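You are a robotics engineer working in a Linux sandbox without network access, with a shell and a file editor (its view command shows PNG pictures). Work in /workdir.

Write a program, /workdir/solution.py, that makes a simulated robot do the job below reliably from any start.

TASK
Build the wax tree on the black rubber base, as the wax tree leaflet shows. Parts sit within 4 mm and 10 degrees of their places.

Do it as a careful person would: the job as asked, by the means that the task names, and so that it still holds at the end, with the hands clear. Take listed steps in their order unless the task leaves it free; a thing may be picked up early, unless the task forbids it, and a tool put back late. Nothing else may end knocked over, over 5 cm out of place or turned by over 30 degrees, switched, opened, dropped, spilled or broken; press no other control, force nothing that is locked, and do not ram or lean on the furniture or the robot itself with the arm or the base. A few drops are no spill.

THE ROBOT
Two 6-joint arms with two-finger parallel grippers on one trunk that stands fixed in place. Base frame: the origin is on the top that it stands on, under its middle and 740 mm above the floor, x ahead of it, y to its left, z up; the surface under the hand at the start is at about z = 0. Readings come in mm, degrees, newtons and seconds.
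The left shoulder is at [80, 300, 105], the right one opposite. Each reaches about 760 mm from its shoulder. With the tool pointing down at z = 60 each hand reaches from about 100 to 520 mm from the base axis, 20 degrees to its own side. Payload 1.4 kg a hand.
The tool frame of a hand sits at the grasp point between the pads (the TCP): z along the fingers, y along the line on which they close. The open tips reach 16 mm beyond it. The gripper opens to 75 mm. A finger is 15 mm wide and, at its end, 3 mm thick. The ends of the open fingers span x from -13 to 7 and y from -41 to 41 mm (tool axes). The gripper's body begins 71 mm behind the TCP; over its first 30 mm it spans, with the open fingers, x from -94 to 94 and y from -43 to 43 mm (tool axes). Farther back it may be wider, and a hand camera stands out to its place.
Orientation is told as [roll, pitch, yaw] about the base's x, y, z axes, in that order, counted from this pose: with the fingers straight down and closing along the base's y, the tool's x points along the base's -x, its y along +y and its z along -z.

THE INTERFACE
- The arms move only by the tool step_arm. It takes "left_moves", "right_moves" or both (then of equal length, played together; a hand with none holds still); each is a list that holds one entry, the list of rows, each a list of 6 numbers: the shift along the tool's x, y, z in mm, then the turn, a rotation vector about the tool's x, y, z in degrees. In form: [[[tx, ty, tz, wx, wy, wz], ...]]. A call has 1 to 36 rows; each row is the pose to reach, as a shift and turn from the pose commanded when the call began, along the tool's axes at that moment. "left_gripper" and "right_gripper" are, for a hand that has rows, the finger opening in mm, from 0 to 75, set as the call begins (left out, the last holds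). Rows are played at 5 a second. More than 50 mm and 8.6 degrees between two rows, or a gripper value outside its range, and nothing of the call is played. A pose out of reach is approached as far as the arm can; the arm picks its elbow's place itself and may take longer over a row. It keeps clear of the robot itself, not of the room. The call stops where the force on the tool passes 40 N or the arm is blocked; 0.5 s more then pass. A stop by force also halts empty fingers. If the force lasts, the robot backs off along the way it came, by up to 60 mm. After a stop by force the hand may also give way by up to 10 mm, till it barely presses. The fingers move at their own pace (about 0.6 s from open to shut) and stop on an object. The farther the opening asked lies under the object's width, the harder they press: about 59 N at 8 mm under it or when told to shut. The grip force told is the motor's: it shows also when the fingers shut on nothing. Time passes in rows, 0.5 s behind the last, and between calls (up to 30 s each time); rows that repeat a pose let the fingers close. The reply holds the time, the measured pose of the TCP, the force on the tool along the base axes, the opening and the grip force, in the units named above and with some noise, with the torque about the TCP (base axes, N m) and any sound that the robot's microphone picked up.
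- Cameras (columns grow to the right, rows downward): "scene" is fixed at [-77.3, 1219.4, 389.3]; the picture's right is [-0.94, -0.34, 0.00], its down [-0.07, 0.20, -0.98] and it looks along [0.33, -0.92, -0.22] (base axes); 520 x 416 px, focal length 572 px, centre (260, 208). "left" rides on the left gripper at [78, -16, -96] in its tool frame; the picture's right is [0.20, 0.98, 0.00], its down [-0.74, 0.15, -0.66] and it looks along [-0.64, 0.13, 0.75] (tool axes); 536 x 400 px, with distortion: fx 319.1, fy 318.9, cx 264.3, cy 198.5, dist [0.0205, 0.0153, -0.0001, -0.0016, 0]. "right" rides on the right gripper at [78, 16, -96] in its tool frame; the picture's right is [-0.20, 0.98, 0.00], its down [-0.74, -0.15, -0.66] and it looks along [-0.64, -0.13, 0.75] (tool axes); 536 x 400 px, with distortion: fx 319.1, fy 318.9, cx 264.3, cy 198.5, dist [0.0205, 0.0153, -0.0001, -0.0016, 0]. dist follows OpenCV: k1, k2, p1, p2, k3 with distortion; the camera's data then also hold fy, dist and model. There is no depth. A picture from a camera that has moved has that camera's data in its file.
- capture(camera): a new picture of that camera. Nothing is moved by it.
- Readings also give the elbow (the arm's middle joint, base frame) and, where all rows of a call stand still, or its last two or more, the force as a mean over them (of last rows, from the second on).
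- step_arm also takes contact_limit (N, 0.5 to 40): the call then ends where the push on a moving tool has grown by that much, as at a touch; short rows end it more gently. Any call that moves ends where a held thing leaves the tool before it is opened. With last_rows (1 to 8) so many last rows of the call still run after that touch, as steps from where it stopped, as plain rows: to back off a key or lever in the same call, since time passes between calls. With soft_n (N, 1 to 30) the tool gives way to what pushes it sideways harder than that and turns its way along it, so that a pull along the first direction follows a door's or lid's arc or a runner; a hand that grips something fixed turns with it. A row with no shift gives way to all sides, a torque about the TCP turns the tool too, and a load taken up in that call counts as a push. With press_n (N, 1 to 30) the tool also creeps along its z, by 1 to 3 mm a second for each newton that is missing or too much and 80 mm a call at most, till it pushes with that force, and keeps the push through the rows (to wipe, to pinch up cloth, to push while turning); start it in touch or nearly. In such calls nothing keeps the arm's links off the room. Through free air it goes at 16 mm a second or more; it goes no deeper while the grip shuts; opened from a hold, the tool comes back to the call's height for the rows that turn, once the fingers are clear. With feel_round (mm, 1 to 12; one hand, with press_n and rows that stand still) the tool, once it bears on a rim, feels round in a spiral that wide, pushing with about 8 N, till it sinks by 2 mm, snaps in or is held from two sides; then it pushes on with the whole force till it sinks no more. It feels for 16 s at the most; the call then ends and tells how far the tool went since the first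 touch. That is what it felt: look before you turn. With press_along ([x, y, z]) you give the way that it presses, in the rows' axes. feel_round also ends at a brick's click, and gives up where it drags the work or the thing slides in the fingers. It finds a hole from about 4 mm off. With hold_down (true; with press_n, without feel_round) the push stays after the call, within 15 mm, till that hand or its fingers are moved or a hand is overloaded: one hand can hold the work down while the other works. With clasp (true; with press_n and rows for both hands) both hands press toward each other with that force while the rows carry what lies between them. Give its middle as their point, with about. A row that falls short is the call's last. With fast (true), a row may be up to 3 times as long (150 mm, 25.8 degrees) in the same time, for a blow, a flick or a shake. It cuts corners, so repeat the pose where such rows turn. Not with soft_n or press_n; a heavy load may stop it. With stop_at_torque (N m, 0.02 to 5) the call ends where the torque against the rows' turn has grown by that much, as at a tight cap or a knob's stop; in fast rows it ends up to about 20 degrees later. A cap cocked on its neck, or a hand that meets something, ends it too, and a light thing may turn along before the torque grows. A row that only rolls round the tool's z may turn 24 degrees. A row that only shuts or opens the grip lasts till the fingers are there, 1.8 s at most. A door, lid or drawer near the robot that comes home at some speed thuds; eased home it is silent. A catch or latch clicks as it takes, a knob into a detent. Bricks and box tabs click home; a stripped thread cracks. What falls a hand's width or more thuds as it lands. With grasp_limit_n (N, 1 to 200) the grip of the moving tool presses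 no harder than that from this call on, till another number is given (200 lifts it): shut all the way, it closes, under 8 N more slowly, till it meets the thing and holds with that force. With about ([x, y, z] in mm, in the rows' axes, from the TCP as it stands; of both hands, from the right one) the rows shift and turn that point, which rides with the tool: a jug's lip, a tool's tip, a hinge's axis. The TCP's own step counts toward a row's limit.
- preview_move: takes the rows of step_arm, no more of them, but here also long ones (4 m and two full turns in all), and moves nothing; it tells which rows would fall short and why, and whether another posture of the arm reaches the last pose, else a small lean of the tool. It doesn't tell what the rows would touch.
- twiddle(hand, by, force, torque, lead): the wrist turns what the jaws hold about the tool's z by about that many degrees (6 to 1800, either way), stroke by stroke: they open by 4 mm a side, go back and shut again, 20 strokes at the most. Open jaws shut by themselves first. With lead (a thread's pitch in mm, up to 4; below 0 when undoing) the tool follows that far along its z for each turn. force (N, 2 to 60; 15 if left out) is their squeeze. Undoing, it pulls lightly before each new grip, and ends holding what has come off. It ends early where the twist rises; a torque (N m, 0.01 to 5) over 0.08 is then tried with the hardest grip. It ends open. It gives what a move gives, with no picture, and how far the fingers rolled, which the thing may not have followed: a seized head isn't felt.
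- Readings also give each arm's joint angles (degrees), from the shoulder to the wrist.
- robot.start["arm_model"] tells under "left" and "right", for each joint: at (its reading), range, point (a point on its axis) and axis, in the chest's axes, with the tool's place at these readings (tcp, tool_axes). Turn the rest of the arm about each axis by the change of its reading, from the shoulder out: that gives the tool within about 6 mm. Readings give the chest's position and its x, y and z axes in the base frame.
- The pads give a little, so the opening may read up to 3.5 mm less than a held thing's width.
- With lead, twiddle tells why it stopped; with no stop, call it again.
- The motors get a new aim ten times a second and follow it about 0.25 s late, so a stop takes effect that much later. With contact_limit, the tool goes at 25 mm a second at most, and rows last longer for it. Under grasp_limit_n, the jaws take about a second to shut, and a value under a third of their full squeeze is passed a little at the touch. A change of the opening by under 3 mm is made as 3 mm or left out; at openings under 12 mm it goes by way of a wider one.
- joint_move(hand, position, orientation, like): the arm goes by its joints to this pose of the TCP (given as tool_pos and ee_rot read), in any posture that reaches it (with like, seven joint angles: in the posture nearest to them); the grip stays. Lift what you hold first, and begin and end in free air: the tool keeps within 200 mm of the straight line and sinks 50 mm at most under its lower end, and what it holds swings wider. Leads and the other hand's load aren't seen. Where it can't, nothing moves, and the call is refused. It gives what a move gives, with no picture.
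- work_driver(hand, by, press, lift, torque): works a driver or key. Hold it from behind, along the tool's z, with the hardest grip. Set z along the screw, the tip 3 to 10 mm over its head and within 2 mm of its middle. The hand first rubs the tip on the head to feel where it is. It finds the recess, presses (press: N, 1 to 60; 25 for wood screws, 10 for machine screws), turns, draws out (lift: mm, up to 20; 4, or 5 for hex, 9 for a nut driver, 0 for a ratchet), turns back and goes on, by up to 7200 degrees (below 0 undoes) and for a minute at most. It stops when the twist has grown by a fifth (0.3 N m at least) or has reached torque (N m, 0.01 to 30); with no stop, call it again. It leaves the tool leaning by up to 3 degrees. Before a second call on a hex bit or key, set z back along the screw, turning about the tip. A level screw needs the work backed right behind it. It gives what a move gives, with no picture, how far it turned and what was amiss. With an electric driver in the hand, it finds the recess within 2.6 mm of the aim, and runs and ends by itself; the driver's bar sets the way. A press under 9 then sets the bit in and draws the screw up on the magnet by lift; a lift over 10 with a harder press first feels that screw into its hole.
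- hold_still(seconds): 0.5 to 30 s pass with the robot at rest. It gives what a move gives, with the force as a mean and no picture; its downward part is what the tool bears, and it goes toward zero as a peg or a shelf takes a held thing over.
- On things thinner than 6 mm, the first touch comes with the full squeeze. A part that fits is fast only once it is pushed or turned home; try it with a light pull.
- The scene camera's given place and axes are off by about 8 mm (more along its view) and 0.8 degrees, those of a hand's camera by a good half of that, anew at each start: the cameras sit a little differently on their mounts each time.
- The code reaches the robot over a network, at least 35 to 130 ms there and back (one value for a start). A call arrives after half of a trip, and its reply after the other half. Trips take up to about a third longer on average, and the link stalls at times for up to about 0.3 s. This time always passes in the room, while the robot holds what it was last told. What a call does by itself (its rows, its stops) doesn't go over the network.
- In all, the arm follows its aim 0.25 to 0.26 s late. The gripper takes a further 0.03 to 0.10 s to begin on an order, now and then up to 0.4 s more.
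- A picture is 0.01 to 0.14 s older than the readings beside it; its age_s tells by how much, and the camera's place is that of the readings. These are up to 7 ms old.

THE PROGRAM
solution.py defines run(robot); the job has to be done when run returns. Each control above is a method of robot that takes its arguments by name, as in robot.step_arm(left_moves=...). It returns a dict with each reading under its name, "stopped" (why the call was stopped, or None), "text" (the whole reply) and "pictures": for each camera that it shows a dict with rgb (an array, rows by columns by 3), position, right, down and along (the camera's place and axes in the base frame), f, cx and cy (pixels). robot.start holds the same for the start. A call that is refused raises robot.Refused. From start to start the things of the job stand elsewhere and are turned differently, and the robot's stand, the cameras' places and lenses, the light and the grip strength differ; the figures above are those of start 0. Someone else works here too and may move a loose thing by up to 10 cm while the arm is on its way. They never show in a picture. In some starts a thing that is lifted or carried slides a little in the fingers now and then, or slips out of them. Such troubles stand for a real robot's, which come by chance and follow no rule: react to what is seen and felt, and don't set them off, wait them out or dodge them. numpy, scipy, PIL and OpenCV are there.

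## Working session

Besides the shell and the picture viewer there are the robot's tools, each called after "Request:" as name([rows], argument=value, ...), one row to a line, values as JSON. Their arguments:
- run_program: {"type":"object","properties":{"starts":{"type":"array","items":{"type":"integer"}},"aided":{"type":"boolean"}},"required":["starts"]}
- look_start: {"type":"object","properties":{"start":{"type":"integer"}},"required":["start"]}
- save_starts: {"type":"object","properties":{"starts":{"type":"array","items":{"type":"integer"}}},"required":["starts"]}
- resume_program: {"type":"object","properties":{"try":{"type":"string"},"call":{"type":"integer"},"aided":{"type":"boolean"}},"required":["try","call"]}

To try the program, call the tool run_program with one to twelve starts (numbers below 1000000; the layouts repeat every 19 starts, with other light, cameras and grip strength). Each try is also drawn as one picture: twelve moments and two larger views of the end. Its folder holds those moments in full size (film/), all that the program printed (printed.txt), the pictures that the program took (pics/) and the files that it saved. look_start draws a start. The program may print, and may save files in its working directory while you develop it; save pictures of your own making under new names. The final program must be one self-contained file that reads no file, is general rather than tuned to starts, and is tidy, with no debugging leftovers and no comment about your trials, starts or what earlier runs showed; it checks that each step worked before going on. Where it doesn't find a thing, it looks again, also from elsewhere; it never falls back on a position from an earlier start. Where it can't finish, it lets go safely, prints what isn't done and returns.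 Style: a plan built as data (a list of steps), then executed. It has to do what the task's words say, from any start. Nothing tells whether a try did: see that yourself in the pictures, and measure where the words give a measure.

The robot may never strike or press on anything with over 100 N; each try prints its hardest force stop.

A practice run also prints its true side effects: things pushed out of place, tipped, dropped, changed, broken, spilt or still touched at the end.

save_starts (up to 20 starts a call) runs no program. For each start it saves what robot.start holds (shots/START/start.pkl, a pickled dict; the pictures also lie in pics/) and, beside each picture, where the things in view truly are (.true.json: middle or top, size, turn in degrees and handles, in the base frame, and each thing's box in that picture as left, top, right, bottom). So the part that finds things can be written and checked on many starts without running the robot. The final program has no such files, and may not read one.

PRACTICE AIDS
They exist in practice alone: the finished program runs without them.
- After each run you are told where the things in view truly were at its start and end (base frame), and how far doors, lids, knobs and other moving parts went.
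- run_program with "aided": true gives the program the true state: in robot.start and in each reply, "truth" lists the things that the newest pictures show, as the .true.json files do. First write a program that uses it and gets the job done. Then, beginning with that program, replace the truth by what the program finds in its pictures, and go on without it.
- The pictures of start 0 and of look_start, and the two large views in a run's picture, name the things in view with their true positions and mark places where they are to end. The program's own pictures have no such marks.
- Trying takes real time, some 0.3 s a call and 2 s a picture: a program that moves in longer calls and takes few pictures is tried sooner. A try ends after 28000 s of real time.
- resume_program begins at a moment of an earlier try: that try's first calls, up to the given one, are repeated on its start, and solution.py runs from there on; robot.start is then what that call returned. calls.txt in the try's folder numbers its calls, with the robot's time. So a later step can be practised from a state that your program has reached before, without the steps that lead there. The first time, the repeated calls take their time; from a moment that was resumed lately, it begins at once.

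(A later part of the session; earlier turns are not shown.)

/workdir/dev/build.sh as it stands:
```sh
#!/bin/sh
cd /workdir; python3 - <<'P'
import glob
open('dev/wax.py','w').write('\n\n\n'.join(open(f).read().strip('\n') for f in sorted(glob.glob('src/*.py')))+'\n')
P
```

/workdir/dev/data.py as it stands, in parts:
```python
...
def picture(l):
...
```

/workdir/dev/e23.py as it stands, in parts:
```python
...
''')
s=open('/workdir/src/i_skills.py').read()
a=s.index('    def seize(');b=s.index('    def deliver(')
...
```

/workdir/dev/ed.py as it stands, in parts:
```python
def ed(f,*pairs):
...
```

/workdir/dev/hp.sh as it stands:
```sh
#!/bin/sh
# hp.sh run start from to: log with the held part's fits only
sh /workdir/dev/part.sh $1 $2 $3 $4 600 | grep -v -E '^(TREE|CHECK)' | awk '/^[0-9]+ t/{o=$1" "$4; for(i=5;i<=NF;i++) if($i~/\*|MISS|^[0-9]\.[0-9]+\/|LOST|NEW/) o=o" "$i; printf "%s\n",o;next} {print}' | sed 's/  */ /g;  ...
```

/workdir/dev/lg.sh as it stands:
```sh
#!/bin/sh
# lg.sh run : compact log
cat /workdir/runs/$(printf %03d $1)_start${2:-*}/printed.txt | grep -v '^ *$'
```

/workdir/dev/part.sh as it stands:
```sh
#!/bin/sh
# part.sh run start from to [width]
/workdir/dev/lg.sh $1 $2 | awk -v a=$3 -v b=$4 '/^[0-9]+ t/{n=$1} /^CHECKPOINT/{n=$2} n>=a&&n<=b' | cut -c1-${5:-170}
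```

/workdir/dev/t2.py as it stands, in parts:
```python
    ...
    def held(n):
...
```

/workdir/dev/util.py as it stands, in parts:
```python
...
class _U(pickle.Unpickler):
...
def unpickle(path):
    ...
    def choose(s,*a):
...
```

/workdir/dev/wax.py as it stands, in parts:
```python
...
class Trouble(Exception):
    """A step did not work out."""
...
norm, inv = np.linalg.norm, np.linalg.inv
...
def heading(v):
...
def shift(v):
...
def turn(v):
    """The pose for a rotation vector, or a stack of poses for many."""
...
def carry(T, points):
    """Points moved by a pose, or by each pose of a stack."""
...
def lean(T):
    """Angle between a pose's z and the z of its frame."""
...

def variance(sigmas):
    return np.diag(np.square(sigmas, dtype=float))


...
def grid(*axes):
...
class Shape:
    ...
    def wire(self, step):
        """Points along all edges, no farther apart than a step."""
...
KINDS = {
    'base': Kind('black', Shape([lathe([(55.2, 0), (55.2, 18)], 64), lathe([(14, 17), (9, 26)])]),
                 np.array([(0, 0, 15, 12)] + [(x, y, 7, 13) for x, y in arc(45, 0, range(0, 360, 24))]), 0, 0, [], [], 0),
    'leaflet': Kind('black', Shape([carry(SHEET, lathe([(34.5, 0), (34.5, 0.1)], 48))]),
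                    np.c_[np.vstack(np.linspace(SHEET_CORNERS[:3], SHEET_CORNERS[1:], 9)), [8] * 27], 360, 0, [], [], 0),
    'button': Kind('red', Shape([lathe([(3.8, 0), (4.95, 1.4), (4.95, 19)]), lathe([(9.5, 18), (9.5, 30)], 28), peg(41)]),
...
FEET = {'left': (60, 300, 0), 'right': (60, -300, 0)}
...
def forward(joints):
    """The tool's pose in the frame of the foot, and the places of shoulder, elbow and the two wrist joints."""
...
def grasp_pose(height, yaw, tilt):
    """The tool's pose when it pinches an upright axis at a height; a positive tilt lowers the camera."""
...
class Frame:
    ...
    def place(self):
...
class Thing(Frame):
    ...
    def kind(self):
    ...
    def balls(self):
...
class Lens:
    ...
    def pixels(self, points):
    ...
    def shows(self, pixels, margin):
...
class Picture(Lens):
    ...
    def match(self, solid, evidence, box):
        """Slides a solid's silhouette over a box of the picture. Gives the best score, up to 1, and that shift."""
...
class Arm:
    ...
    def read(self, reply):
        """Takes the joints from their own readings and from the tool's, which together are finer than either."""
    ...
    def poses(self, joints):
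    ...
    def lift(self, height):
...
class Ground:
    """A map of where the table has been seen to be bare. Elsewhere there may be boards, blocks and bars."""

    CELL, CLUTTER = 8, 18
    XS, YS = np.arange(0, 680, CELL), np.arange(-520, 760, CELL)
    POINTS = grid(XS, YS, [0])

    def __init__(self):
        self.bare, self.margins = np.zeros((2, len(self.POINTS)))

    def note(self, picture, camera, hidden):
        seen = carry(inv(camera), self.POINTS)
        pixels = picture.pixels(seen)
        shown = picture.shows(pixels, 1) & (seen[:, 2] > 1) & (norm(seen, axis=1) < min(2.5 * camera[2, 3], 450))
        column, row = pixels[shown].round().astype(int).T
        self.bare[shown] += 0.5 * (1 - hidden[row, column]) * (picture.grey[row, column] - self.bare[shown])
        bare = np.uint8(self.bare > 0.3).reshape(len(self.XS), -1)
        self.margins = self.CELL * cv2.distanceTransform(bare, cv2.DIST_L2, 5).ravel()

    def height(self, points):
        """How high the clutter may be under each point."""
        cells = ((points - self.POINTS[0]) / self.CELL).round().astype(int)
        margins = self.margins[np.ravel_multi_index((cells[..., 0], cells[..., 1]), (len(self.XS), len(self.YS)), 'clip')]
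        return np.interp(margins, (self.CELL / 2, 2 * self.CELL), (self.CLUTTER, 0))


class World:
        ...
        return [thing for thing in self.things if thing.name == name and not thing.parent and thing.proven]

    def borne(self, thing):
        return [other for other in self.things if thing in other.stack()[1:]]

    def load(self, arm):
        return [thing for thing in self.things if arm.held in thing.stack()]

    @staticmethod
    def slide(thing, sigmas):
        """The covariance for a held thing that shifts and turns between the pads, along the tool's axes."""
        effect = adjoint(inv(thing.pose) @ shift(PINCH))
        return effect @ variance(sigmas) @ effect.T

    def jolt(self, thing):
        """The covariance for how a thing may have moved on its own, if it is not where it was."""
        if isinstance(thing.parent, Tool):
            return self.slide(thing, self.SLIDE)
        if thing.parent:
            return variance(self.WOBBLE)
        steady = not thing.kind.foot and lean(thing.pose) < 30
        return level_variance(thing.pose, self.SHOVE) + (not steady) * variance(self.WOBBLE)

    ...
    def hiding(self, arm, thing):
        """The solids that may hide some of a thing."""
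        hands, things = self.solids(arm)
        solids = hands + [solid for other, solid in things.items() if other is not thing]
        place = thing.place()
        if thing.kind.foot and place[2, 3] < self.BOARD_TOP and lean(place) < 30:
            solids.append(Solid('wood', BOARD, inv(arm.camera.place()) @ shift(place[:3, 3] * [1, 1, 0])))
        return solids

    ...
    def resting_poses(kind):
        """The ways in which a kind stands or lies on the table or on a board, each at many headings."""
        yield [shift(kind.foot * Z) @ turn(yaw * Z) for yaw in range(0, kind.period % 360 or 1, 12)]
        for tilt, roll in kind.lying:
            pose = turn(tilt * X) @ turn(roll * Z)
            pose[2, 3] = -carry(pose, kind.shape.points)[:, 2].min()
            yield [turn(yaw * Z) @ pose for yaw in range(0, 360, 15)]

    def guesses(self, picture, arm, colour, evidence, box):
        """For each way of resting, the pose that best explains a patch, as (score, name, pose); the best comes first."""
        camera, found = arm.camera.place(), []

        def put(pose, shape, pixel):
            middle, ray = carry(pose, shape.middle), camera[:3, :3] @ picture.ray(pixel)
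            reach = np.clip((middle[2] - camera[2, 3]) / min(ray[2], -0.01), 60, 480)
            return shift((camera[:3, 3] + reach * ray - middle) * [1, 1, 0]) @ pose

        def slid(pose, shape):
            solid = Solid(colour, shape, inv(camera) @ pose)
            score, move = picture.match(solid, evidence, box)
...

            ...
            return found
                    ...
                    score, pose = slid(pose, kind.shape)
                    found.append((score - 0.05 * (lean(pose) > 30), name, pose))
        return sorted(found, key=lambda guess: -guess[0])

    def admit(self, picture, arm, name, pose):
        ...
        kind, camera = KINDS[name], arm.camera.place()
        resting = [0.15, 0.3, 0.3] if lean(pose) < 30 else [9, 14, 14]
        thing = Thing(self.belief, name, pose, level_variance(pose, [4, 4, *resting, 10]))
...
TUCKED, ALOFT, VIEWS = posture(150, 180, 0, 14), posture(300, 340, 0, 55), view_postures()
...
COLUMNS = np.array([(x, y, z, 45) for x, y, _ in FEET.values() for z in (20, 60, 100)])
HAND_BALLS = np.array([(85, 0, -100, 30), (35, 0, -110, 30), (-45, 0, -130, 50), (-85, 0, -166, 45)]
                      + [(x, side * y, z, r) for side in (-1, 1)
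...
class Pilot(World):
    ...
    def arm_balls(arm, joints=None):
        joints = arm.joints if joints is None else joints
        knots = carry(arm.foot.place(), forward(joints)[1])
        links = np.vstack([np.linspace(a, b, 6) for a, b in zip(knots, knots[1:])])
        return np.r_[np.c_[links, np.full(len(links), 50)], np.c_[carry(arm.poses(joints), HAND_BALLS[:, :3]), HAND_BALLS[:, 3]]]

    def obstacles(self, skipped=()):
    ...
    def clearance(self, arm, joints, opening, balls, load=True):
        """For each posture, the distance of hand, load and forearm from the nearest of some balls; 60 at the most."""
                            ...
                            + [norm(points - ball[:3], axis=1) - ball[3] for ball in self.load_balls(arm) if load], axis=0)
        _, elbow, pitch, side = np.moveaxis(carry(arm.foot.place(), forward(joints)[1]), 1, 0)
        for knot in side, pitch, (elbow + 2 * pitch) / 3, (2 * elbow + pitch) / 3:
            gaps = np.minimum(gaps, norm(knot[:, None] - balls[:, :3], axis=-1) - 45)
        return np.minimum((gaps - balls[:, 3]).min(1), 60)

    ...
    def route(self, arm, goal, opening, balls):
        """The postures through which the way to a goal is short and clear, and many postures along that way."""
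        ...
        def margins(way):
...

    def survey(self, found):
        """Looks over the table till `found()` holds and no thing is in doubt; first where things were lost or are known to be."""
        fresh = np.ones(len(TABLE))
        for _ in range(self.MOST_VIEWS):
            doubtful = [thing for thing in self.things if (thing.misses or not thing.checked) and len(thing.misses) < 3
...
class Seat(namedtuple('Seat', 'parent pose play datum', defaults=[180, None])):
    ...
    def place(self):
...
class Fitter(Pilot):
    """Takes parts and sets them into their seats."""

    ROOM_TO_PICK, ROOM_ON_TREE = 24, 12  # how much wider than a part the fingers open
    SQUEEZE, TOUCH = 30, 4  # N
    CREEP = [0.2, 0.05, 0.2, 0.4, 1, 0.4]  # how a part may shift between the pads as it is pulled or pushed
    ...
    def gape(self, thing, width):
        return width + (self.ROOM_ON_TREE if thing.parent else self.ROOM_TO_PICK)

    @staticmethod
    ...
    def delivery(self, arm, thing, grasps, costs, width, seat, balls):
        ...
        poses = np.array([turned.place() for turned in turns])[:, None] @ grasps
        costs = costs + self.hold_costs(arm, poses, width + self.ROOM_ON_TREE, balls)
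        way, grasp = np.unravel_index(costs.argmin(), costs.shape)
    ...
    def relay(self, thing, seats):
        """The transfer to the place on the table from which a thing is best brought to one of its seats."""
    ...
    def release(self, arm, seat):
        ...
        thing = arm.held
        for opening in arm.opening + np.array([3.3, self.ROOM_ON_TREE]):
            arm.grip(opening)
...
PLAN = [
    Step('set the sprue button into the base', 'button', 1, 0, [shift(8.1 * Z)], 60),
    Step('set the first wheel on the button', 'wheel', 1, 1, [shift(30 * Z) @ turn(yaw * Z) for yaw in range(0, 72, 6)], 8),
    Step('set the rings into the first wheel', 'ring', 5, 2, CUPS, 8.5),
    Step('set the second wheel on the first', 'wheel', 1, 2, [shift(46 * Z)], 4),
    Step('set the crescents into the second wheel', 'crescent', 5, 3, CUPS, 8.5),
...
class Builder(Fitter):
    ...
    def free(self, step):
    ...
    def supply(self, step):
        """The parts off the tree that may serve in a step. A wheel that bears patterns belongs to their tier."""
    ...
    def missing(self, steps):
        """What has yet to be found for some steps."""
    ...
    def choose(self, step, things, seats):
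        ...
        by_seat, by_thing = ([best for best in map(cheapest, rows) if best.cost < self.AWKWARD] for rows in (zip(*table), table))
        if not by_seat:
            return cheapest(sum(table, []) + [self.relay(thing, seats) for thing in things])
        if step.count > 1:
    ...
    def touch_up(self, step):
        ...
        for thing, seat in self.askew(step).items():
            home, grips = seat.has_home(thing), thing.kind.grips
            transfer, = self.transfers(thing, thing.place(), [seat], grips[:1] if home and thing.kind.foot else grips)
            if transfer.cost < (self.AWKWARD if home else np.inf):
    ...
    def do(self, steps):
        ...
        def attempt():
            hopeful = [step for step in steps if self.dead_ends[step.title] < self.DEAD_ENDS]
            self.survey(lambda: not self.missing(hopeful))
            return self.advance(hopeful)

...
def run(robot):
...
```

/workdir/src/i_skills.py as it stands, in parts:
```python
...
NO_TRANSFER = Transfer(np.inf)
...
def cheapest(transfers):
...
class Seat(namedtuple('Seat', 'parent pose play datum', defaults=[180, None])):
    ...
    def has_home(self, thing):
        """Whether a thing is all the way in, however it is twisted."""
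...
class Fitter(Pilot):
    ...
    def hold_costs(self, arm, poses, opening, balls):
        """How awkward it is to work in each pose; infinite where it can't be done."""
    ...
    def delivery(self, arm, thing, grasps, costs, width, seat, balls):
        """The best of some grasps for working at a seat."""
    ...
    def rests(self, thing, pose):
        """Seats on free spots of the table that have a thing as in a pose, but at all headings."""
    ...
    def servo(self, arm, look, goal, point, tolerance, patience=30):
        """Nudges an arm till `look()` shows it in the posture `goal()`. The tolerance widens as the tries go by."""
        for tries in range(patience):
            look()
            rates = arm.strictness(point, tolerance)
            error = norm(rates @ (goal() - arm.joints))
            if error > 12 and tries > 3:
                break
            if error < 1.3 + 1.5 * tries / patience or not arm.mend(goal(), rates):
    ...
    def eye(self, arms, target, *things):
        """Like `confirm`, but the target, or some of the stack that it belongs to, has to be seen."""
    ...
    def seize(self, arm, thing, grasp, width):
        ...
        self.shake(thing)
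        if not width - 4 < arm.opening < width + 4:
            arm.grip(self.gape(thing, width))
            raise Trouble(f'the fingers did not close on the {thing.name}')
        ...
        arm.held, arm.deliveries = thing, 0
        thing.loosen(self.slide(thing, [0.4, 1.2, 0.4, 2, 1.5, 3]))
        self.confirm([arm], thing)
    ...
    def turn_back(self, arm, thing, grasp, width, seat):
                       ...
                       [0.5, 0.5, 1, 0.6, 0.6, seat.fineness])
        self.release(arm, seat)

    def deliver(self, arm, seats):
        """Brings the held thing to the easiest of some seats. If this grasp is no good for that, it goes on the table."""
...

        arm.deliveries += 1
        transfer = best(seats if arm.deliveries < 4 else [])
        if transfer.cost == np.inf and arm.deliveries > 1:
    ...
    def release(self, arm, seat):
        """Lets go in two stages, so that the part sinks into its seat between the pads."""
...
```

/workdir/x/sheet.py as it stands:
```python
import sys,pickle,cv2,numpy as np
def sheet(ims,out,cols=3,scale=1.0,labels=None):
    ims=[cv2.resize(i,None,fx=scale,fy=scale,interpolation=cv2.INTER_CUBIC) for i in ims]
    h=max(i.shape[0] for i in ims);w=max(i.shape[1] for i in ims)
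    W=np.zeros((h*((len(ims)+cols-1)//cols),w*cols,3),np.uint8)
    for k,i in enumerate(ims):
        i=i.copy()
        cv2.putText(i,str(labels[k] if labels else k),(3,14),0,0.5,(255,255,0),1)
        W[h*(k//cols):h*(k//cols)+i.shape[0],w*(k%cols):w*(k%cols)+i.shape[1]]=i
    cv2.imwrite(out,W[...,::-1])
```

View /workdir/v/a.png

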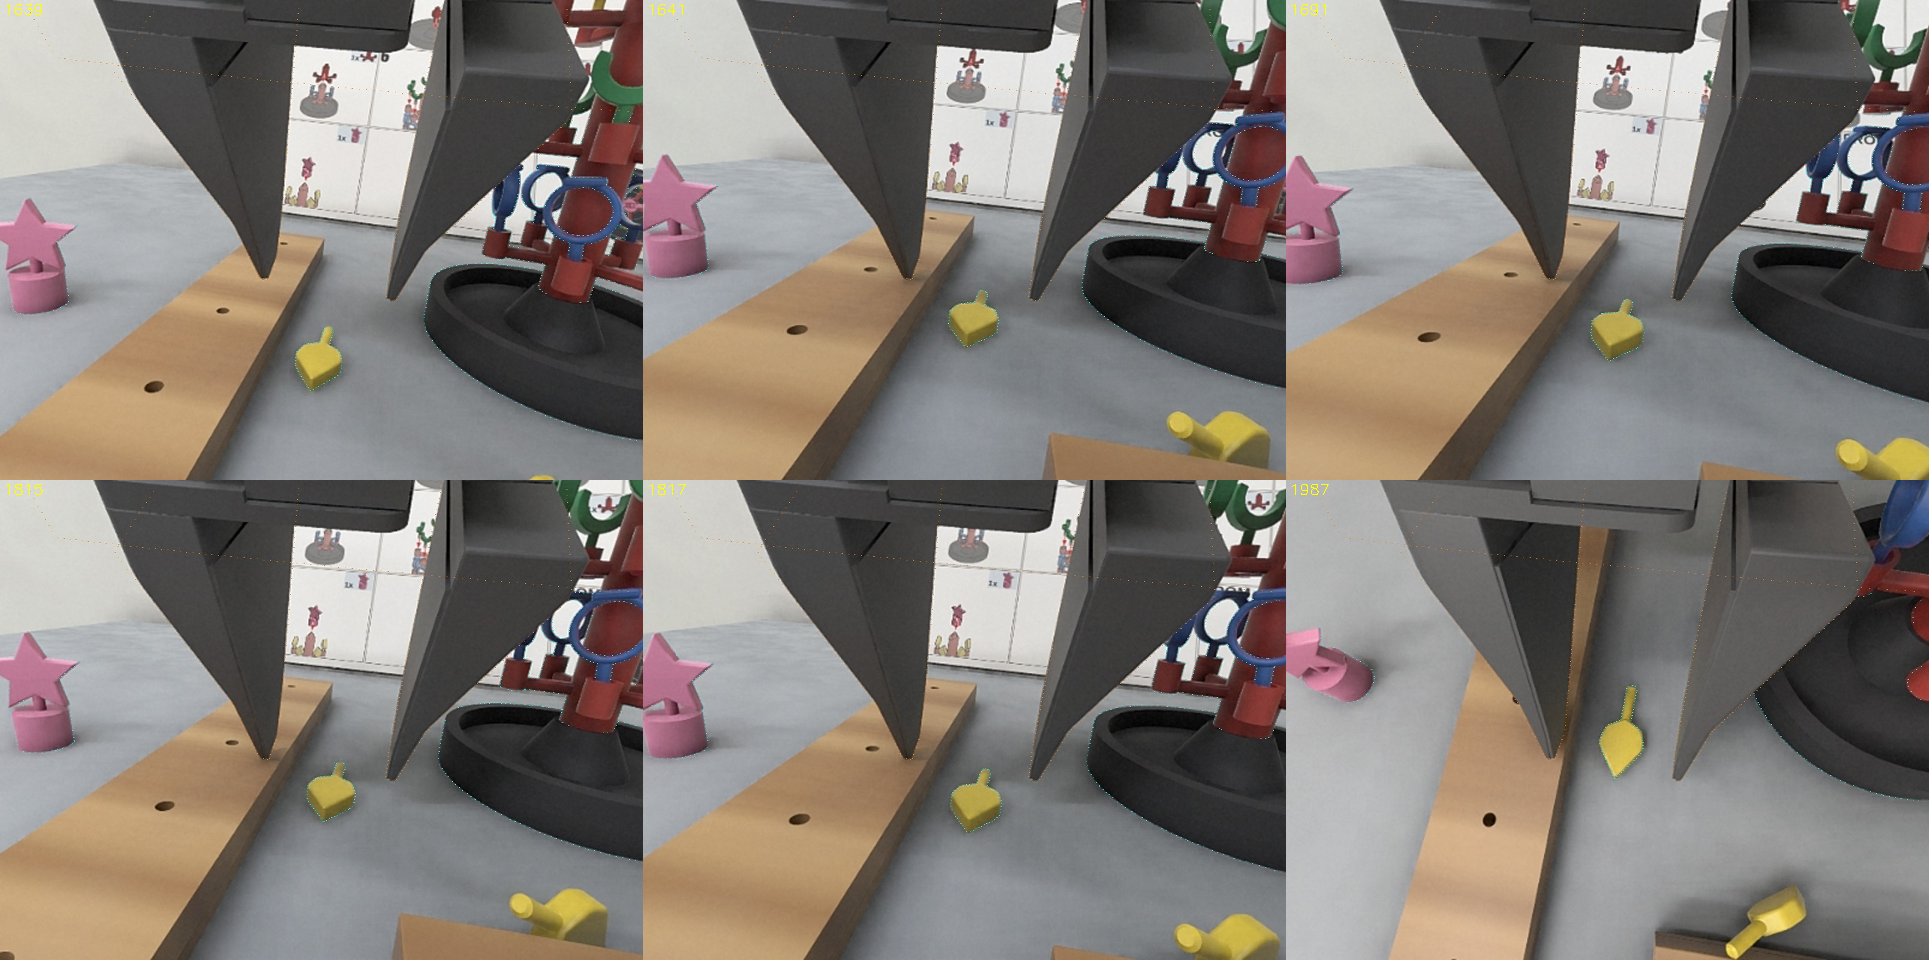

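```bash
cd /workdir/dev && cat > t.py <<'E'
import glob,re,numpy as np
seqs=[]
for f in glob.glob('/workdir/runs/024_*/printed.txt')+glob.glob('/workdir/runs/022_*/printed.txt'):
    cur=[]
    for l in open(f):
        m=re.match(r'\s+error \[(.*)\]',l)
        if m: cur.append(np.linalg.norm([float(x) for x in m[1].split()]))
        elif re.match(r'\s+(glide|grip|SINK)|Trying',l) and cur:
            seqs.append((cur,l.startswith('Trying'),f));cur=[]
ok=[s for s,b,f in seqs if not b]
print(len(ok),np.percentile([len(s) for s in ok],[50,90,99,100]))
for k in (4,5,6,8):
    print(k,np.sort([min(s[:k]) for s in ok if len(s)>=k])[::-1][:12].round(1))
for s,b,f in seqs:
    if b: print(f[-25:],np.round(s,1))
E
python t.py; sh hp.sh 24 25 1140 1160 200; sh hp.sh 24 25 1230 1240 200; cat lfind.py lost.py | head -70
```

```text
492 [ 2.    4.9  10.09 16.  ]
4 [9.1 7.6 7.3 7.2 6.8 5.7 4.8 4.  3.9 3.6 3.5 3.5]
5 [7.3 7.2 6.  5.2 4.8 4.1 4.  3.6 3.1 2.9 2.8 2.8]
6 [7.2 5.8 4.8 4.  3.2 3.1 2.9 2.8 2.8 2.7 2.7 2.7]
8 [7.2 4.8 2.9 2.8 2.7 2.6 2.3 2.3 2.3 2.2 2.2 2.1]
s/024_start18/printed.txt [7.1 3.1]
s/024_start25/printed.txt [ 9.   9.3  9.6  9.5 10.3 10.4 10.2 10.6 10.8 10.8 10.9 10.9 11.  11.
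 11.1 11.1 11.2 11.2 11.3 11.3 11.3 11.3 11.4 11.3 11.5 11.5 11.5 11.5
 11.7 11.6]
s/024_start25/printed.txt [10.7  9.2  9.   9.2  9.   9.6  9.2  9.3  9.2  9.4  9.5  9.4  9.5  9.9
  9.5 10.   9.8 10.3 10.  10.  10.1 10.1 10.1 10.5 10.3 10.8 10.5 10.5
 11.1 10.8]
s/024_start25/printed.txt [13.1 12.1 12.9 11.6 11.8 11.8]
s/022_start10/printed.txt [25.8 22.3 19.1 16. ]
1141 l
 glide right [ 72. 22. 77. 72. 4. -24.] err [ 0.16 -0.46 0.54 -0.31 -0.07 -0.08] [174. 24. 119.] F [0.1 0.2 0.4]
1143 r
 glide right [ 73. 9. 81. 80. 4. -24.] err [ 0.05 -0.47 0.17 -0.14 0.02 -0.03] [155. -32. 172.] F [-0.3 -0.6 -0.1]
1145 r
 glide left [30. 22. 67. 66. 0. 0.] err [-0.08 -0.25 0.16 -0.61 0.1 -0.08] [420. 501. 173.] F [-2.2 -0.7 -0.8]
1147 l
 glide right [ 76. 19. 74. 63. 33. -52.] err [ 0.17 -0.14 -0.13 0.07 -0.09 0.17] [ 98. 104. 156.] F [0.2 1. 1.1]
1149 r
 glide left [ 32. 22. 77. 72. 4. -24.] err [-0.01 0.22 0.2 -0. 0.03 0.24] [364. 479. 124.] F [-0.1 -0.7 -1. ]
1151 l
 glide left [10. 22. 67. 66. 0. 0.] err [-0.12 -0.58 -0.01 -0.13 0.19 -0.12] [465. 365. 177.] F [-0.5 -0.1 -0.9]
1153 l
 glide left [-19. 23. 53. 66. 11. -25.] err [-0.13 -0.04 -0.13 0.12 0.07 -0.04] [487. 156. 241.] F [ 1.2 -1. 1.2]
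 glide left [-19. 38. 53. 66. 11. -25.] err [-0.08 -0.15 0.58 -0.57 -0.01 0.04] [508. 149. 122.] F [-4. 1.1 -2.3]
1156 l
 !! 1157 ['left hand out of reach, approached as far as the arm can: row 4 (row 4: the arm would meet the other arm; short by 15.0 mm and 2.0 degrees)', "left joints allow a turn about the tool's z of
 glide left [-30. 39. 51. 84. 8. -48.] err [ 7.15 -0.3 1.66 -9.53 1.59 11.99] [466. 120. 122.] F [-1.4 1.4 -0.9]
Trying again: the left arm fell short.
1159 l
1160 r
 !! 1161 ["right joints allow a turn about the tool's z of: [170.0, -70.0]", 'the right forearm leant on something, up to 4 N']
 glide right [ 77. 11. 76. 63. 27. -42.] err [ 0.21 -0.38 0.07 0.69 -0.02 -0.16] [103. 77. 193.] F [0.5 1.3 1. ]
 glide right [ 38. -28. 110. 84. 0. 0.] err [-0.21 0.14 -0.12 0.08 0.09 -0.3 ] [ 154. -229. 184.] F [ 0.3 0. -0.3]
 glide right [ 0. -35. 105. 84. 0. 0.] err [-0.41 0.13 -0.01 0.58 0.79 -1.19] [ 169. -303. 216.] F [ 1.3 0.7 -0.3]
 glide right [ 0. -28. 110. 84. 0. 0.] err [ 0.1 0.6 -0.33 -0.18 -0.09 -0.1 ] [ 177. -304. 185.] F [0. 2.3 1.2]
 glide left [-14. -4. 79. 78. 5. -18.] err [-0.05 0.17 -0.03 0.34 0.06 0.01] [331. 228. 251.] F [ 1.9 -0.4 -0.1]
 glide left [ -4. -16. 105. 81. 0. 0.] err [-0.12 -0.04 -0.06 -0.02 0.12 -0.3 ] [232. 284. 177.] F [0.1 0.1 1.3]
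1231 l
 glide left [50. 22. 67. 66. 0. 0.] err [ 0. -0.17 0.13 -0.41 0.18 -0.18] [328. 613. 170.] F [-1. -1.7 -1.3]
1233 l
 glide left [32. 36. 57. 62. 0. 0.] err [-0.1 -0.41 0.69 -0.41 0.07 -0.49] [461. 544. 121.] F [-1.2 -0.6 0.1]
1235 l
 glide left [ 1. 19. 66. 63. 0. -0.] err [-0.09 0.26 0. 0.34 -0.24 -0.59] [477. 299. 196.] F [0.9 0.1 0.5]
 !! 1237 ['left hand out of reach, approached as far as the arm can: row 9 (row 9: the arm would meet the other arm; short by 13.0 mm and 2.0 degrees)', "left joints allow a turn about the tool's z of
 glide left [-30. 22. 67. 66. 0. 0.] err [ 2.06 -0.23 -0.33 -0.02 -0.5 0.19] [420. 101. 175.] F [-0.7 0.1 0.2]
1238 l
 !! 1239 ['left hand out of reach, approached as far as the arm can: row 1 (row 1: the arm would meet the other arm; short by 9.0 mm and 1.0 degrees)', "left joints allow a turn about the tool's z of:
 glide left [-30. 38. 53. 66. -11. 25.] err [ 2.27 -15.58 13. 0.3 10.42 -23.83] [421. 101. 170.] F [-0.1 1. -0.8]
Trying again: the left arm fell short.
from data import *
# pictures that show the leaflet's disc
ims=[];lab=[]
for run,s in (20,11),(20,13),(20,14),(20,9):
    L=looks(run,s);b=[t for t in L[2]['truth'] if 'base' in t['name']][0]['centre'];k=0;last=None
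    for n,l in L.items():
        p=carry(inv(l['cam']),np.array([520,b[1]-160,41.]))
        if p[2]>100 and abs(p[0])<.6*p[2] and abs(p[1])<.45*p[2] and norm(p)<450 and (last is None or norm(l['cam'][:3,3]-last)>60):
            last=l['cam'][:3,3];k+=1
            if k<=4: ims.append(np.array(Image.open(l['file'][:-4]+'png').convert('RGB'))[::-1,::-1]);lab.append(f'{s}:{n}')
    print(s,k)
sheet(ims,'../v/a.png',4,.9,lab)
# lost.py run start: parts that lie over, by the truth
from util import *
seen={}
for l in records(f'/workdir/runs/{int(sys.argv[1]):03d}_start{sys.argv[2]}/looks.pkl'):
    for t in l['truth'] or []:
        if t['name'].startswith('wax') and t['tilt']>25:
            seen.setdefault((t['name'],tuple(t['centre']),t['tilt'],t['yaw']),[]).append(l['n'])
for k,v in seen.items(): print(k,len(v),v[:12],v[-1])
```

```bash
cd /workdir/dev && cat > t.py <<'E'
from util import *
for ql,qr in ([-30+7.15,39-.3,51+1.66,84-9.5,8+1.6,-48+12],[76,19,74,63,33,-52]),([-30+7.15,39-.3,51+1.66,84-9.5,8+1.6,-48+12],[77,11,76,63,27,-42]):
    for s,q in ('left',ql),('right',qr):
        T,k=forward(np.array(q,float));S=shift(FEET[s]);print(s,carry(S,k).round().tolist(),'tcp',(S@T)[:3,3].round(),'cam',carry(S@T,np.array([84,14,-115.])).round())
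E
python t.py; sh lg.sh 24 25 | awk '/^12[0-3][0-9] t/{p=1} /^124[0-9] t/{p=0} p&&/glide right/' ; grep -h -c leant ../runs/02[0-4]*/printed.txt | tr '\n' ' '; grep leant ../runs/02[0-4]*/printed.txt | cut -c1-220; sed -n 1158,1163p ../runs/024_start25/calls.txt | cut -c1-200
```

```text
left [[78.0, 292.0, 105.0], [231.0, 228.0, 311.0], [458.0, 132.0, 365.0], [474.0, 125.0, 293.0]] tcp [481. 125. 122.] cam [367. 112. 207.]
right [[65.0, -281.0, 105.0], [86.0, -197.0, 355.0], [146.0, 43.0, 402.0], [153.0, 72.0, 334.0]] tcp [103. 126. 178.] cam [190.  18. 212.]
left [[78.0, 292.0, 105.0], [231.0, 228.0, 311.0], [458.0, 132.0, 365.0], [474.0, 125.0, 293.0]] tcp [481. 125. 122.] cam [367. 112. 207.]
right [[64.0, -281.0, 105.0], [76.0, -231.0, 364.0], [130.0, 4.0, 437.0], [138.0, 40.0, 373.0]] tcp [102. 102. 217.] cam [170. -19. 251.]
      glide right [  0. -42. 109.  84.  -0.  -0.] err [-0.7   0.01 -0.58  0.79  0.97 -1.11] [ 145. -302.  209.] F [-0.3 -0.8  3.1]
      glide right [ 29. -24. 111.  80.  21. -57.] err [-0.5   0.48  0.33  0.28  0.26 -0.62] [ 186. -203.  168.] F [0.6 0.5 0. ]
      glide right [ 48.  -5. 108.  68.   4. -24.] err [ 0.03  0.19 -0.33  0.1   0.17 -0.35] [ 217. -140.  125.] F [ 0.3 -0.2  0.3]
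      glide right [ 73.   9.  81.  80.   4. -24.] err [ 0.04 -0.02 -0.36 -0.03  0.45  0.16] [153. -31. 172.] F [-0.6  1.2  2.2]
      glide right [ 76.  19.  74.  63.  33. -52.] err [ 0.03 -0.4   0.28 -0.21 -0.1   0.07] [ 99. 103. 156.] F [-0.9 -0.7 -1.3]
0 0 0 0 0 0 0 0 0 0 0 0 0 0 0 0 0 0 0 0 2 0 0 0 0 0 ../runs/024_start25/printed.txt:   !! 1157 ['left hand out of reach, approached as far as the arm can: row 4 (row 4: the arm would meet the other arm; short by 15.0 mm and 2.0 degrees)', "left joints allow a turn about t
../runs/024_start25/printed.txt:   !! 1161 ["right joints allow a turn about the tool's z of: [170.0, -70.0]", 'the right forearm leant on something, up to 4 N']
1158 1840.8 s joint_move
1159 1840.9 s capture
1160 1841.1 s capture
1161 1844.0 s step_arm
1162 1849.0 s step_arm
1163 1851.9 s step_arm
```

View /workdir/runs/024_start25/film.png

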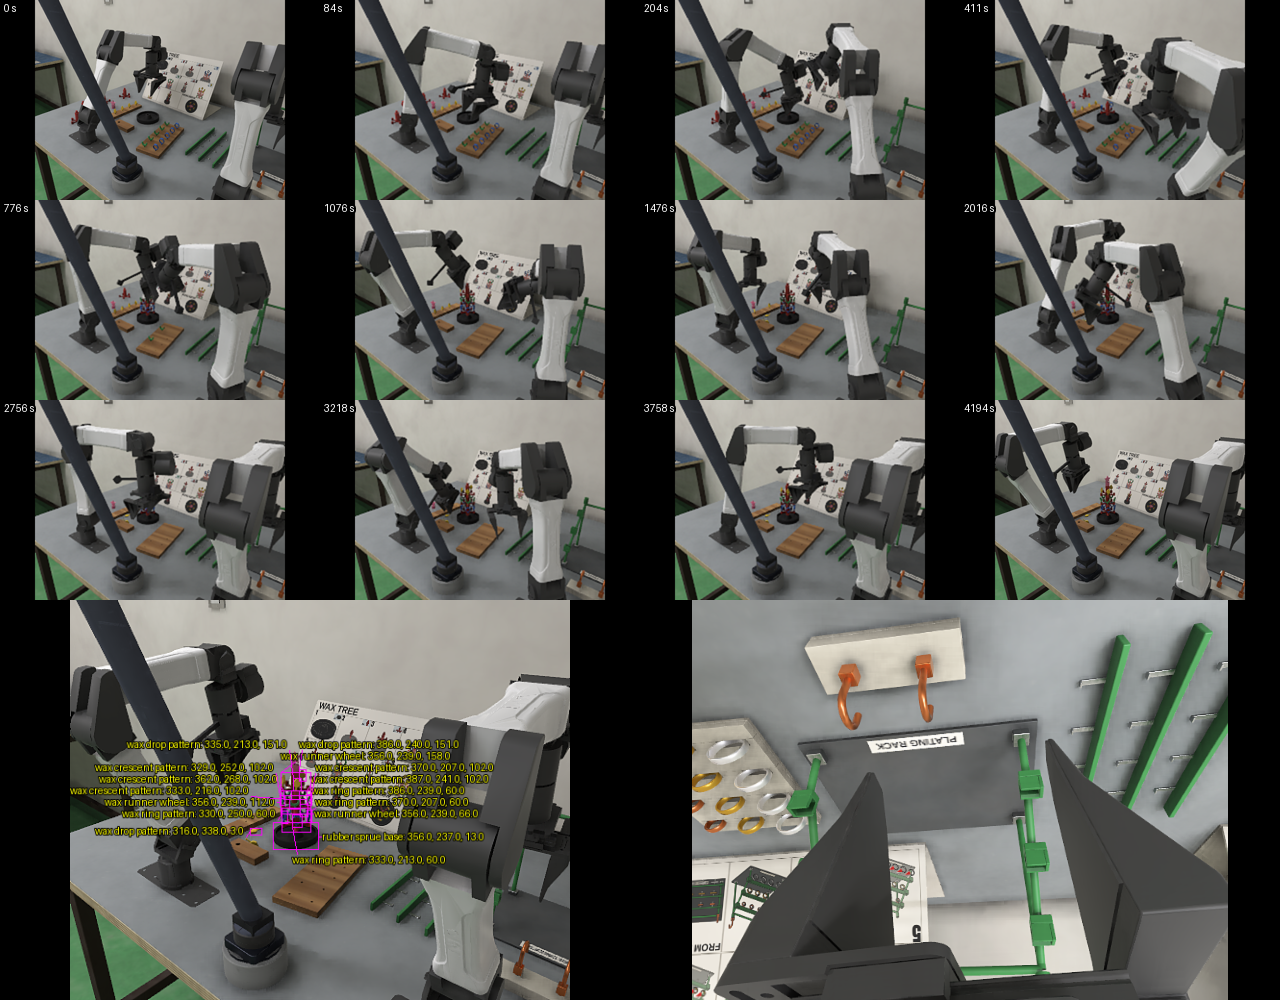

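```bash
cd /workdir/dev && cat > e1.py <<'E'
from ed import ed
ed('h_','''        return np.r_[np.c_[links, np.full(len(links), 50)], np.c_[carry(arm.poses(joints), HAND_BALLS[:, :3]), HAND_BALLS[:, 3]]]
''','''        return np.r_[np.c_[links, LINK_BALLS[:, 4]], np.c_[carry(arm.poses(joints), HAND_BALLS[:, :3]), HAND_BALLS[:, 3]]]
''','''        knots = carry(arm.foot.place(), forward(joints)[1])
        links = np.vstack([np.linspace(a, b, 6) for a, b in zip(knots, knots[1:])])
''','''        links = LINK_BALLS[:, :4] @ carry(arm.foot.place(), forward(joints)[1])
''','''        _, elbow, pitch, side = np.moveaxis(carry(arm.foot.place(), forward(joints)[1]), 1, 0)
        for knot in side, pitch, (elbow + 2 * pitch) / 3, (2 * elbow + pitch) / 3:
            gaps = np.minimum(gaps, norm(knot[:, None] - balls[:, :3], axis=-1) - 45)
''','''        knots = carry(arm.foot.place(), forward(joints)[1])
        for ball in LINK_BALLS:
            gaps = np.minimum(gaps, cdist(ball[:4] @ knots, balls[:, :3]) - ball[4])
''','''HAND_BALLS = ''','''LINK_BALLS = np.array([(*np.maximum(1 - np.abs(np.arange(4) - at), 0), radius) for at, radius in  # as blends of the joints' places
                       [(0.6, 50), (0.8, 50), (1, 70), (1.2, 65), (1.4, 55), (1.6, 50), (1.8, 47), (2, 47), (2.5, 45), (3, 45)]])
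HAND_BALLS = ''',
'''    def survey(self, found):''','''    def survey(self, found, views=MOST_VIEWS):''',
'range(self.MOST_VIEWS)','range(views)')
ed('g_','''    CELL, CLUTTER = 8, 18
''','''    CELL, CLUTTER = 4, 18
''','''        self.bare, self.margins = np.zeros((2, len(self.POINTS)))
''','''        self.bare, self.margins = np.zeros(len(self.POINTS)), np.full(len(self.POINTS), -np.inf)
''','''        pixels = picture.pixels(seen)
        shown = picture.shows(pixels, 1) & (seen[:, 2] > 1) & (norm(seen, axis=1) < min(2.5 * camera[2, 3], 450))
        column, row = pixels[shown].round().astype(int).T
        self.bare[shown] += 0.5 * (1 - hidden[row, column]) * (picture.grey[row, column] - self.bare[shown])
        bare = np.uint8(self.bare > 0.3).reshape(len(self.XS), -1)
        self.margins = self.CELL * cv2.distanceTransform(bare, cv2.DIST_L2, 5).ravel()
''','''        pixels, far = picture.pixels(seen), norm(seen, axis=1)
        shown = picture.shows(pixels, 1) & (seen[:, 2] > 1) & (far < min(2.5 * camera[2, 3], 450))
        column, row = pixels[shown].round().astype(int).T
        grey = picture.grey[row, column]
        trust = 0.5 * (1 - hidden[row, column]) * np.where(grey, 1, (camera[2, 3] / far[shown]) ** 3)  # low views miss spots behind things
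        self.bare[shown] += trust * (grey - self.bare[shown])
        bare = np.uint8(self.bare > 0.3).reshape(len(self.XS), -1)
        outside, inside = (cv2.distanceTransform(mask, cv2.DIST_L2, 5).ravel() for mask in (bare, 1 - bare))
        self.margins = self.CELL * (outside - inside)
''','''(self.CELL / 2, 2 * self.CELL), (self.CLUTTER, 0))''','''(-8, 12), (self.CLUTTER, 0))''',
'''    @staticmethod
    def resting_poses(kind):
        """The ways in which a kind stands or lies on the table or on a board, each at many headings."""
''','''    def resting_poses(self, kind):
        """The ways in which a kind stands or lies, or leans on something after a fall, each at many headings."""
''','''        for tilt, roll in kind.lying:
''','''        leaning = itertools.product((60, 90, 120), range(0, kind.period or 1, 45))
        for tilt, roll in {*kind.lying, *(leaning if self.losses and kind.lying else ())}:
''')
ed('i_','''    ROOM_TO_PICK, ROOM_ON_TREE = 24, 12  # how much wider than a part the fingers open
''','''    WIDE, NARROW = 24, 12  # how much wider than a part the fingers open
''','''        return width + (self.ROOM_ON_TREE if thing.parent else self.ROOM_TO_PICK)
''','''        return width + (self.NARROW if thing.parent or lean(thing.pose) > 30 else self.WIDE)
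''','width + self.ROOM_ON_TREE, balls','width + self.NARROW, balls','[3.3, self.ROOM_ON_TREE]','[3.3, self.NARROW]')
E
python e1.py; cat ed.py; grep -n "grasps\|\.tries\|transfers(" ../src/*.py
```

```text
def ed(f,*pairs):
    f='/workdir/src/'+[x for x in __import__('os').listdir('/workdir/src') if x.startswith(f)][0]
    s=open(f).read()
    for a,b in zip(pairs[::2],pairs[1::2]):
        assert s.count(a)==1,(f,s.count(a),a)
        s=s.replace(a,b)
    open(f,'w').write(s)
../src/d_belief.py:116:        self.tries = []  # the tool's poses on it in which a hand has set out to take it
../src/i_skills.py:76:    def grasps(kind, grip, place):
../src/i_skills.py:87:    def transfers(self, thing, place, seats, grips=None):
../src/i_skills.py:91:            grasps, costs = self.grasps(thing.kind, grip, place)
../src/i_skills.py:92:            for tried in thing.tries:
../src/i_skills.py:93:                costs += 8 * np.exp(-((grasps - tried)[:, :3, :3] ** 2).sum((1, 2)) * 2)
../src/i_skills.py:94:            if len(grasps):
../src/i_skills.py:95:                costs += self.hold_costs(arm, place @ grasps, self.gape(thing, grip.width), balls)
../src/i_skills.py:98:                best = [cheapest([rival, self.delivery(arm, thing, grasps[can], costs[can], grip.width, seat, balls)])
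../src/i_skills.py:102:    def delivery(self, arm, thing, grasps, costs, width, seat, balls):
../src/i_skills.py:103:        """The best of some grasps for working at a seat."""
../src/i_skills.py:105:        poses = np.array([turned.place() for turned in turns])[:, None] @ grasps
../src/i_skills.py:108:        return Transfer(costs.min(), arm, thing, grasps[grasp], width, turns[way])
../src/i_skills.py:127:        firsts = self.transfers(thing, thing.place(), self.rests(thing, thing.place()))
../src/i_skills.py:128:        return cheapest(first._replace(cost=first.cost + cheapest(self.transfers(thing, first.seat.pose, seats)).cost)
../src/i_skills.py:171:        thing.tries.append(grasp)
../src/j_plan.py:83:                transfers = self.transfers(thing, thing.pose, [Seat(seat.parent, tier @ pose) for pose in later.seats])
../src/j_plan.py:89:        table = [self.transfers(thing, thing.place(), seats) for thing in things]
../src/j_plan.py:105:            transfer = cheapest(self.transfers(top, top.place(), self.rests(top, np.eye(4))))
../src/j_plan.py:117:            transfer, = self.transfers(thing, thing.place(), [seat], grips[:1] if home and thing.kind.foot else grips)
```

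```bash
cd /workdir/dev && cat > e1.py <<'E'
from ed import ed
s=open('/workdir/src/i_skills.py').read()
a=s.index('    @staticmethod\n    def grasps');b=s.index('    def delivery')
ed('i_',s[a:b],'''    @staticmethod
    def grips(kind, place):
        """For each way to grip a part at a place: the width, the tool's poses, and how awkward each of them is."""
        for grip in kind.grips:
            yaws, tilts = grid(grip.headings, range(-120, 121, 3) if fallen(place) else range(-60, 76, 5)).T
            yield grip.width, place @ grasp_pose(grip.height, yaws, tilts), grip.cost + np.minimum(((tilts - 22) / 14) ** 2, 25)

    @staticmethod
    def grabs(kind, place):
        """Like `grips`, for taking a fallen part from above at any angle, which is good enough to shift it."""
        points, choices = carry(place, kind.shape.wire(2)), grid((0, 180), range(-30, 31, 15))
        for slant in range(-75, 91, 15):
            frame = shift(carry(place, kind.grips[0].height * Z)) @ turn((heading(place[:3, 2]) + slant) * Z)
            along, across, _ = carry(inv(frame), points).T
            low, high = np.percentile(across[np.abs(along) < 6], [0, 100])
            poses = frame @ shift((low + high) / 2 * Y) @ grasp_pose(0, *choices.T)
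            yield high - low, poses, abs(slant) / 8 + (choices[:, 1] / 20) ** 2

    def transfers(self, thing, place, seats, grips=None):
        """For each seat the easiest way to get a thing into it from a place with one grasp; the tips keep off the ground."""
        best, balls, heights = [NO_TRANSFER] * len(seats), self.obstacles([thing]), carry(place, thing.kind.shape.points)[:, 2]
        for arm, (width, poses, costs) in itertools.product(self.arms, grips or self.grips(thing.kind, place)):
            gape = self.gape(thing, width)
            tips = carry(poses, grid((-7, 7), (-gape / 2, gape / 2), [15.3]))[..., 2].min(1)
            rise = np.maximum(heights.min() + min(0.13 * np.ptp(heights), 3) - tips, 0)
            grasps = inv(place) @ (poses + np.multiply.outer(rise, shift(Z) - np.eye(4)))
            costs = np.where(np.abs(poses[:, 2, 1]) < 0.2, costs + rise + self.hold_costs(arm, place @ grasps, gape, balls), np.inf)
            for tried in thing.tries:
                alike = np.einsum('nij,ij->nj', grasps[:, :3, 1:3], tried[:3, 1:3]) ** 8
                costs += alike[:, 0] * (8 * alike[:, 1] + 30 * fallen(place))
            can = np.isfinite(costs)
            if can.any():
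                best = [cheapest([rival, self.delivery(arm, thing, grasps[can], costs[can], width, seat, balls)])
                        for rival, seat in zip(best, seats)]
        return best

''',
'''        firsts = self.transfers(thing, thing.place(), self.rests(thing, thing.place()))
        return cheapest(first._replace(cost=first.cost + cheapest(self.transfers(thing, first.seat.pose, seats)).cost)
                        for first in firsts if first.cost < np.inf)
''','''        kind, place = thing.kind, thing.place()

        def sequel(pose):
            if kind.foot:  # a pattern ends up on its face
                pose = shift([*pose[:2, 3], 3]) @ turn((heading(pose[:3, 2]) + 90) * Z) @ turn(90 * X)
            return cheapest(self.transfers(thing, pose, seats)).cost + 100 * bool(kind.foot and not fallen(place))

        firsts = self.transfers(thing, place, self.rests(thing, place), fallen(place) and self.grabs(kind, place))
        return cheapest(first._replace(cost=first.cost + sequel(first.seat.pose)) for first in firsts if first.cost < np.inf)
''','''            for tried in thing.tries:
''','''            for tried in thing.tries if np.allclose(place, thing.place()) else ():
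''',
'thing.parent or lean(thing.pose) > 30','thing.parent or fallen(thing.pose)',
'''        for tries in range(patience):
''','''        least = np.inf
        for tries in range(patience):
''','''            if error > 12 and tries > 3:
''','''            least = min(least, error)
            if least > 3 + 40 / (1 + tries) and tries > 3:
''',
'''        if not width - 4 < arm.opening < width + 4:
''','''        askew = fallen(thing.place())  # such a thing may swing round between the pads
        if not (2 if askew else width - 4) < arm.opening < width + 4:
''','''[0.4, 1.2, 0.4, 2, 1.5, 3]))''','''[1.5, 1.5, 1, 10, 5, 10] if askew else [0.4, 1.2, 0.4, 2, 1.5, 3]))''',
'''        self.release(arm, seat)
        arm.lift(55)
''','''        arm.held.tries.clear()
        self.release(arm, seat)
        arm.lift(55)
''',
'''        arm.deliveries += 1
''','''        arm.deliveries += 1 + len(thing.misses)
''')
ed('a_','''def variance(''','''def fallen(T):
    return bool(lean(T) > 30)


def variance(''')
ed('g_','and lean(thing.pose) < 30','and not fallen(thing.pose)','and lean(place) < 30','and not fallen(place)','(lean(pose) > 30)','fallen(pose)',
 '[0.15, 0.3, 0.3] if lean(pose) < 30 else [9, 14, 14]','[9, 14, 14] if fallen(pose) else [0.15, 0.3, 0.3]')
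ed('j_','''            home, grips = seat.has_home(thing), thing.kind.grips
''','''            home, grips = seat.has_home(thing), list(self.grips(thing.kind, thing.place()))
''','''        if not by_seat:
''','''        if not by_seat or all(fallen(thing.pose) and thing.kind.foot for thing in things):
''',
'''            self.survey(lambda: not self.missing(hopeful))
''','''            self.survey(lambda: not self.missing(hopeful), self.MOST_VIEWS // (3 if any(map(self.supply, hopeful)) else 1))
''')
E
python e1.py; sh build.sh; grep -h choose ../runs/024*/printed.txt | sort -k3 -n | tail -12
```

```text
choose cost 51  0.3 s
choose cost 54  0.2 s
choose cost 55  0.2 s
choose cost 56  0.3 s
choose cost 58  0.2 s
choose cost 59  0.5 s
choose cost 60  0.3 s
choose cost 63  0.3 s
choose cost 84 relay 21.7 s
choose cost 168 relay 0.6 s
choose cost 177 relay 0.5 s
choose cost 179 relay 0.7 s
```

```bash
cd /workdir/dev && cat > drops.py <<'E'
import random
def with_drops(R,p,seed,names=None):
    rnd=random.Random(seed);opk=Fitter.pick;done=[]
    def pick(s,arm,t,g,w):
        fresh=not t.parent and not fallen(t.pose) and not any(fallen(x.pose) and not x.parent and x.proven for x in s.things) and not s.missing(s.plan)
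        opk(s,arm,t,g,w)
        if fresh and rnd.random()<p and (names is None or t.name in names) and (t.kind.foot or t.name not in done):
            done.append(t.name);print('   !! DROP',R.n,t.name,t.place()[:3,3]);arm.grip(arm.opening+12);raise Trouble('dropped on purpose')
    Fitter.pick=pick
E
cat > fresh.py <<'E'
exec(open('/workdir/dev/drops.py').read())
with_drops(R,0.4,int(R.start['left_tool_pos'][0]*10),('ring','crescent','drop'))
wax.run(R)
E
cat > t.py <<'E'
from util import *
W,_=unpickle('/workdir/runs/024_start25/ck_1635.pkl')
W.ground=Ground();W.ground.margins[:]=60
for t in W.things: t.tries=[]
t=time.time();r=W.choose(PLAN[6],W.supply(PLAN[6]),W.free(PLAN[6]));print(time.time()-t,r.cost,r.width,r.seat.parent)
t=time.time();r=W.relay(W.supply(PLAN[6])[0],W.free(PLAN[6]));print(time.time()-t,r.cost,r.width,r.seat.pose)
print([round(g[0],1) for g in W.grabs(KINDS['drop'],r.thing.pose)])
a=W.arms[0];t=time.time();print(W.route(a,TUCKED,75,W.obstacles())[0],time.time()-t)
print(W.clearance(a,VIEWS[::500],75,np.r_[COLUMNS]))
E
OMP_NUM_THREADS=1 python t.py
```

```text
2.098574161529541 49.9461752798049 16.65789364497539 None
1.245168924331665 49.9461752798049 16.65789364497539 [[ -0.91   0.    -0.42 259.99]
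 [ -0.42  -0.02   0.91 406.91]
 [ -0.     1.     0.02   2.66]
 [  0.     0.     0.     1.  ]]
[np.float64(36.9), np.float64(24.0), np.float64(18.0), np.float64(16.8), np.float64(16.6), np.float64(17.2), np.float64(16.7), np.float64(16.8), np.float64(18.0), np.float64(24.0), np.float64(36.9), np.float64(37.8)]
[array([  0.  , -27.73, 109.72,  84.01,   0.  ,   0.  ])] 0.007086992263793945
[21.85 60.   60.   55.53 60.   60.   50.79 60.   60.   50.65 60.   60.   60.   60.   60.   59.72 60.   60.  ]
```

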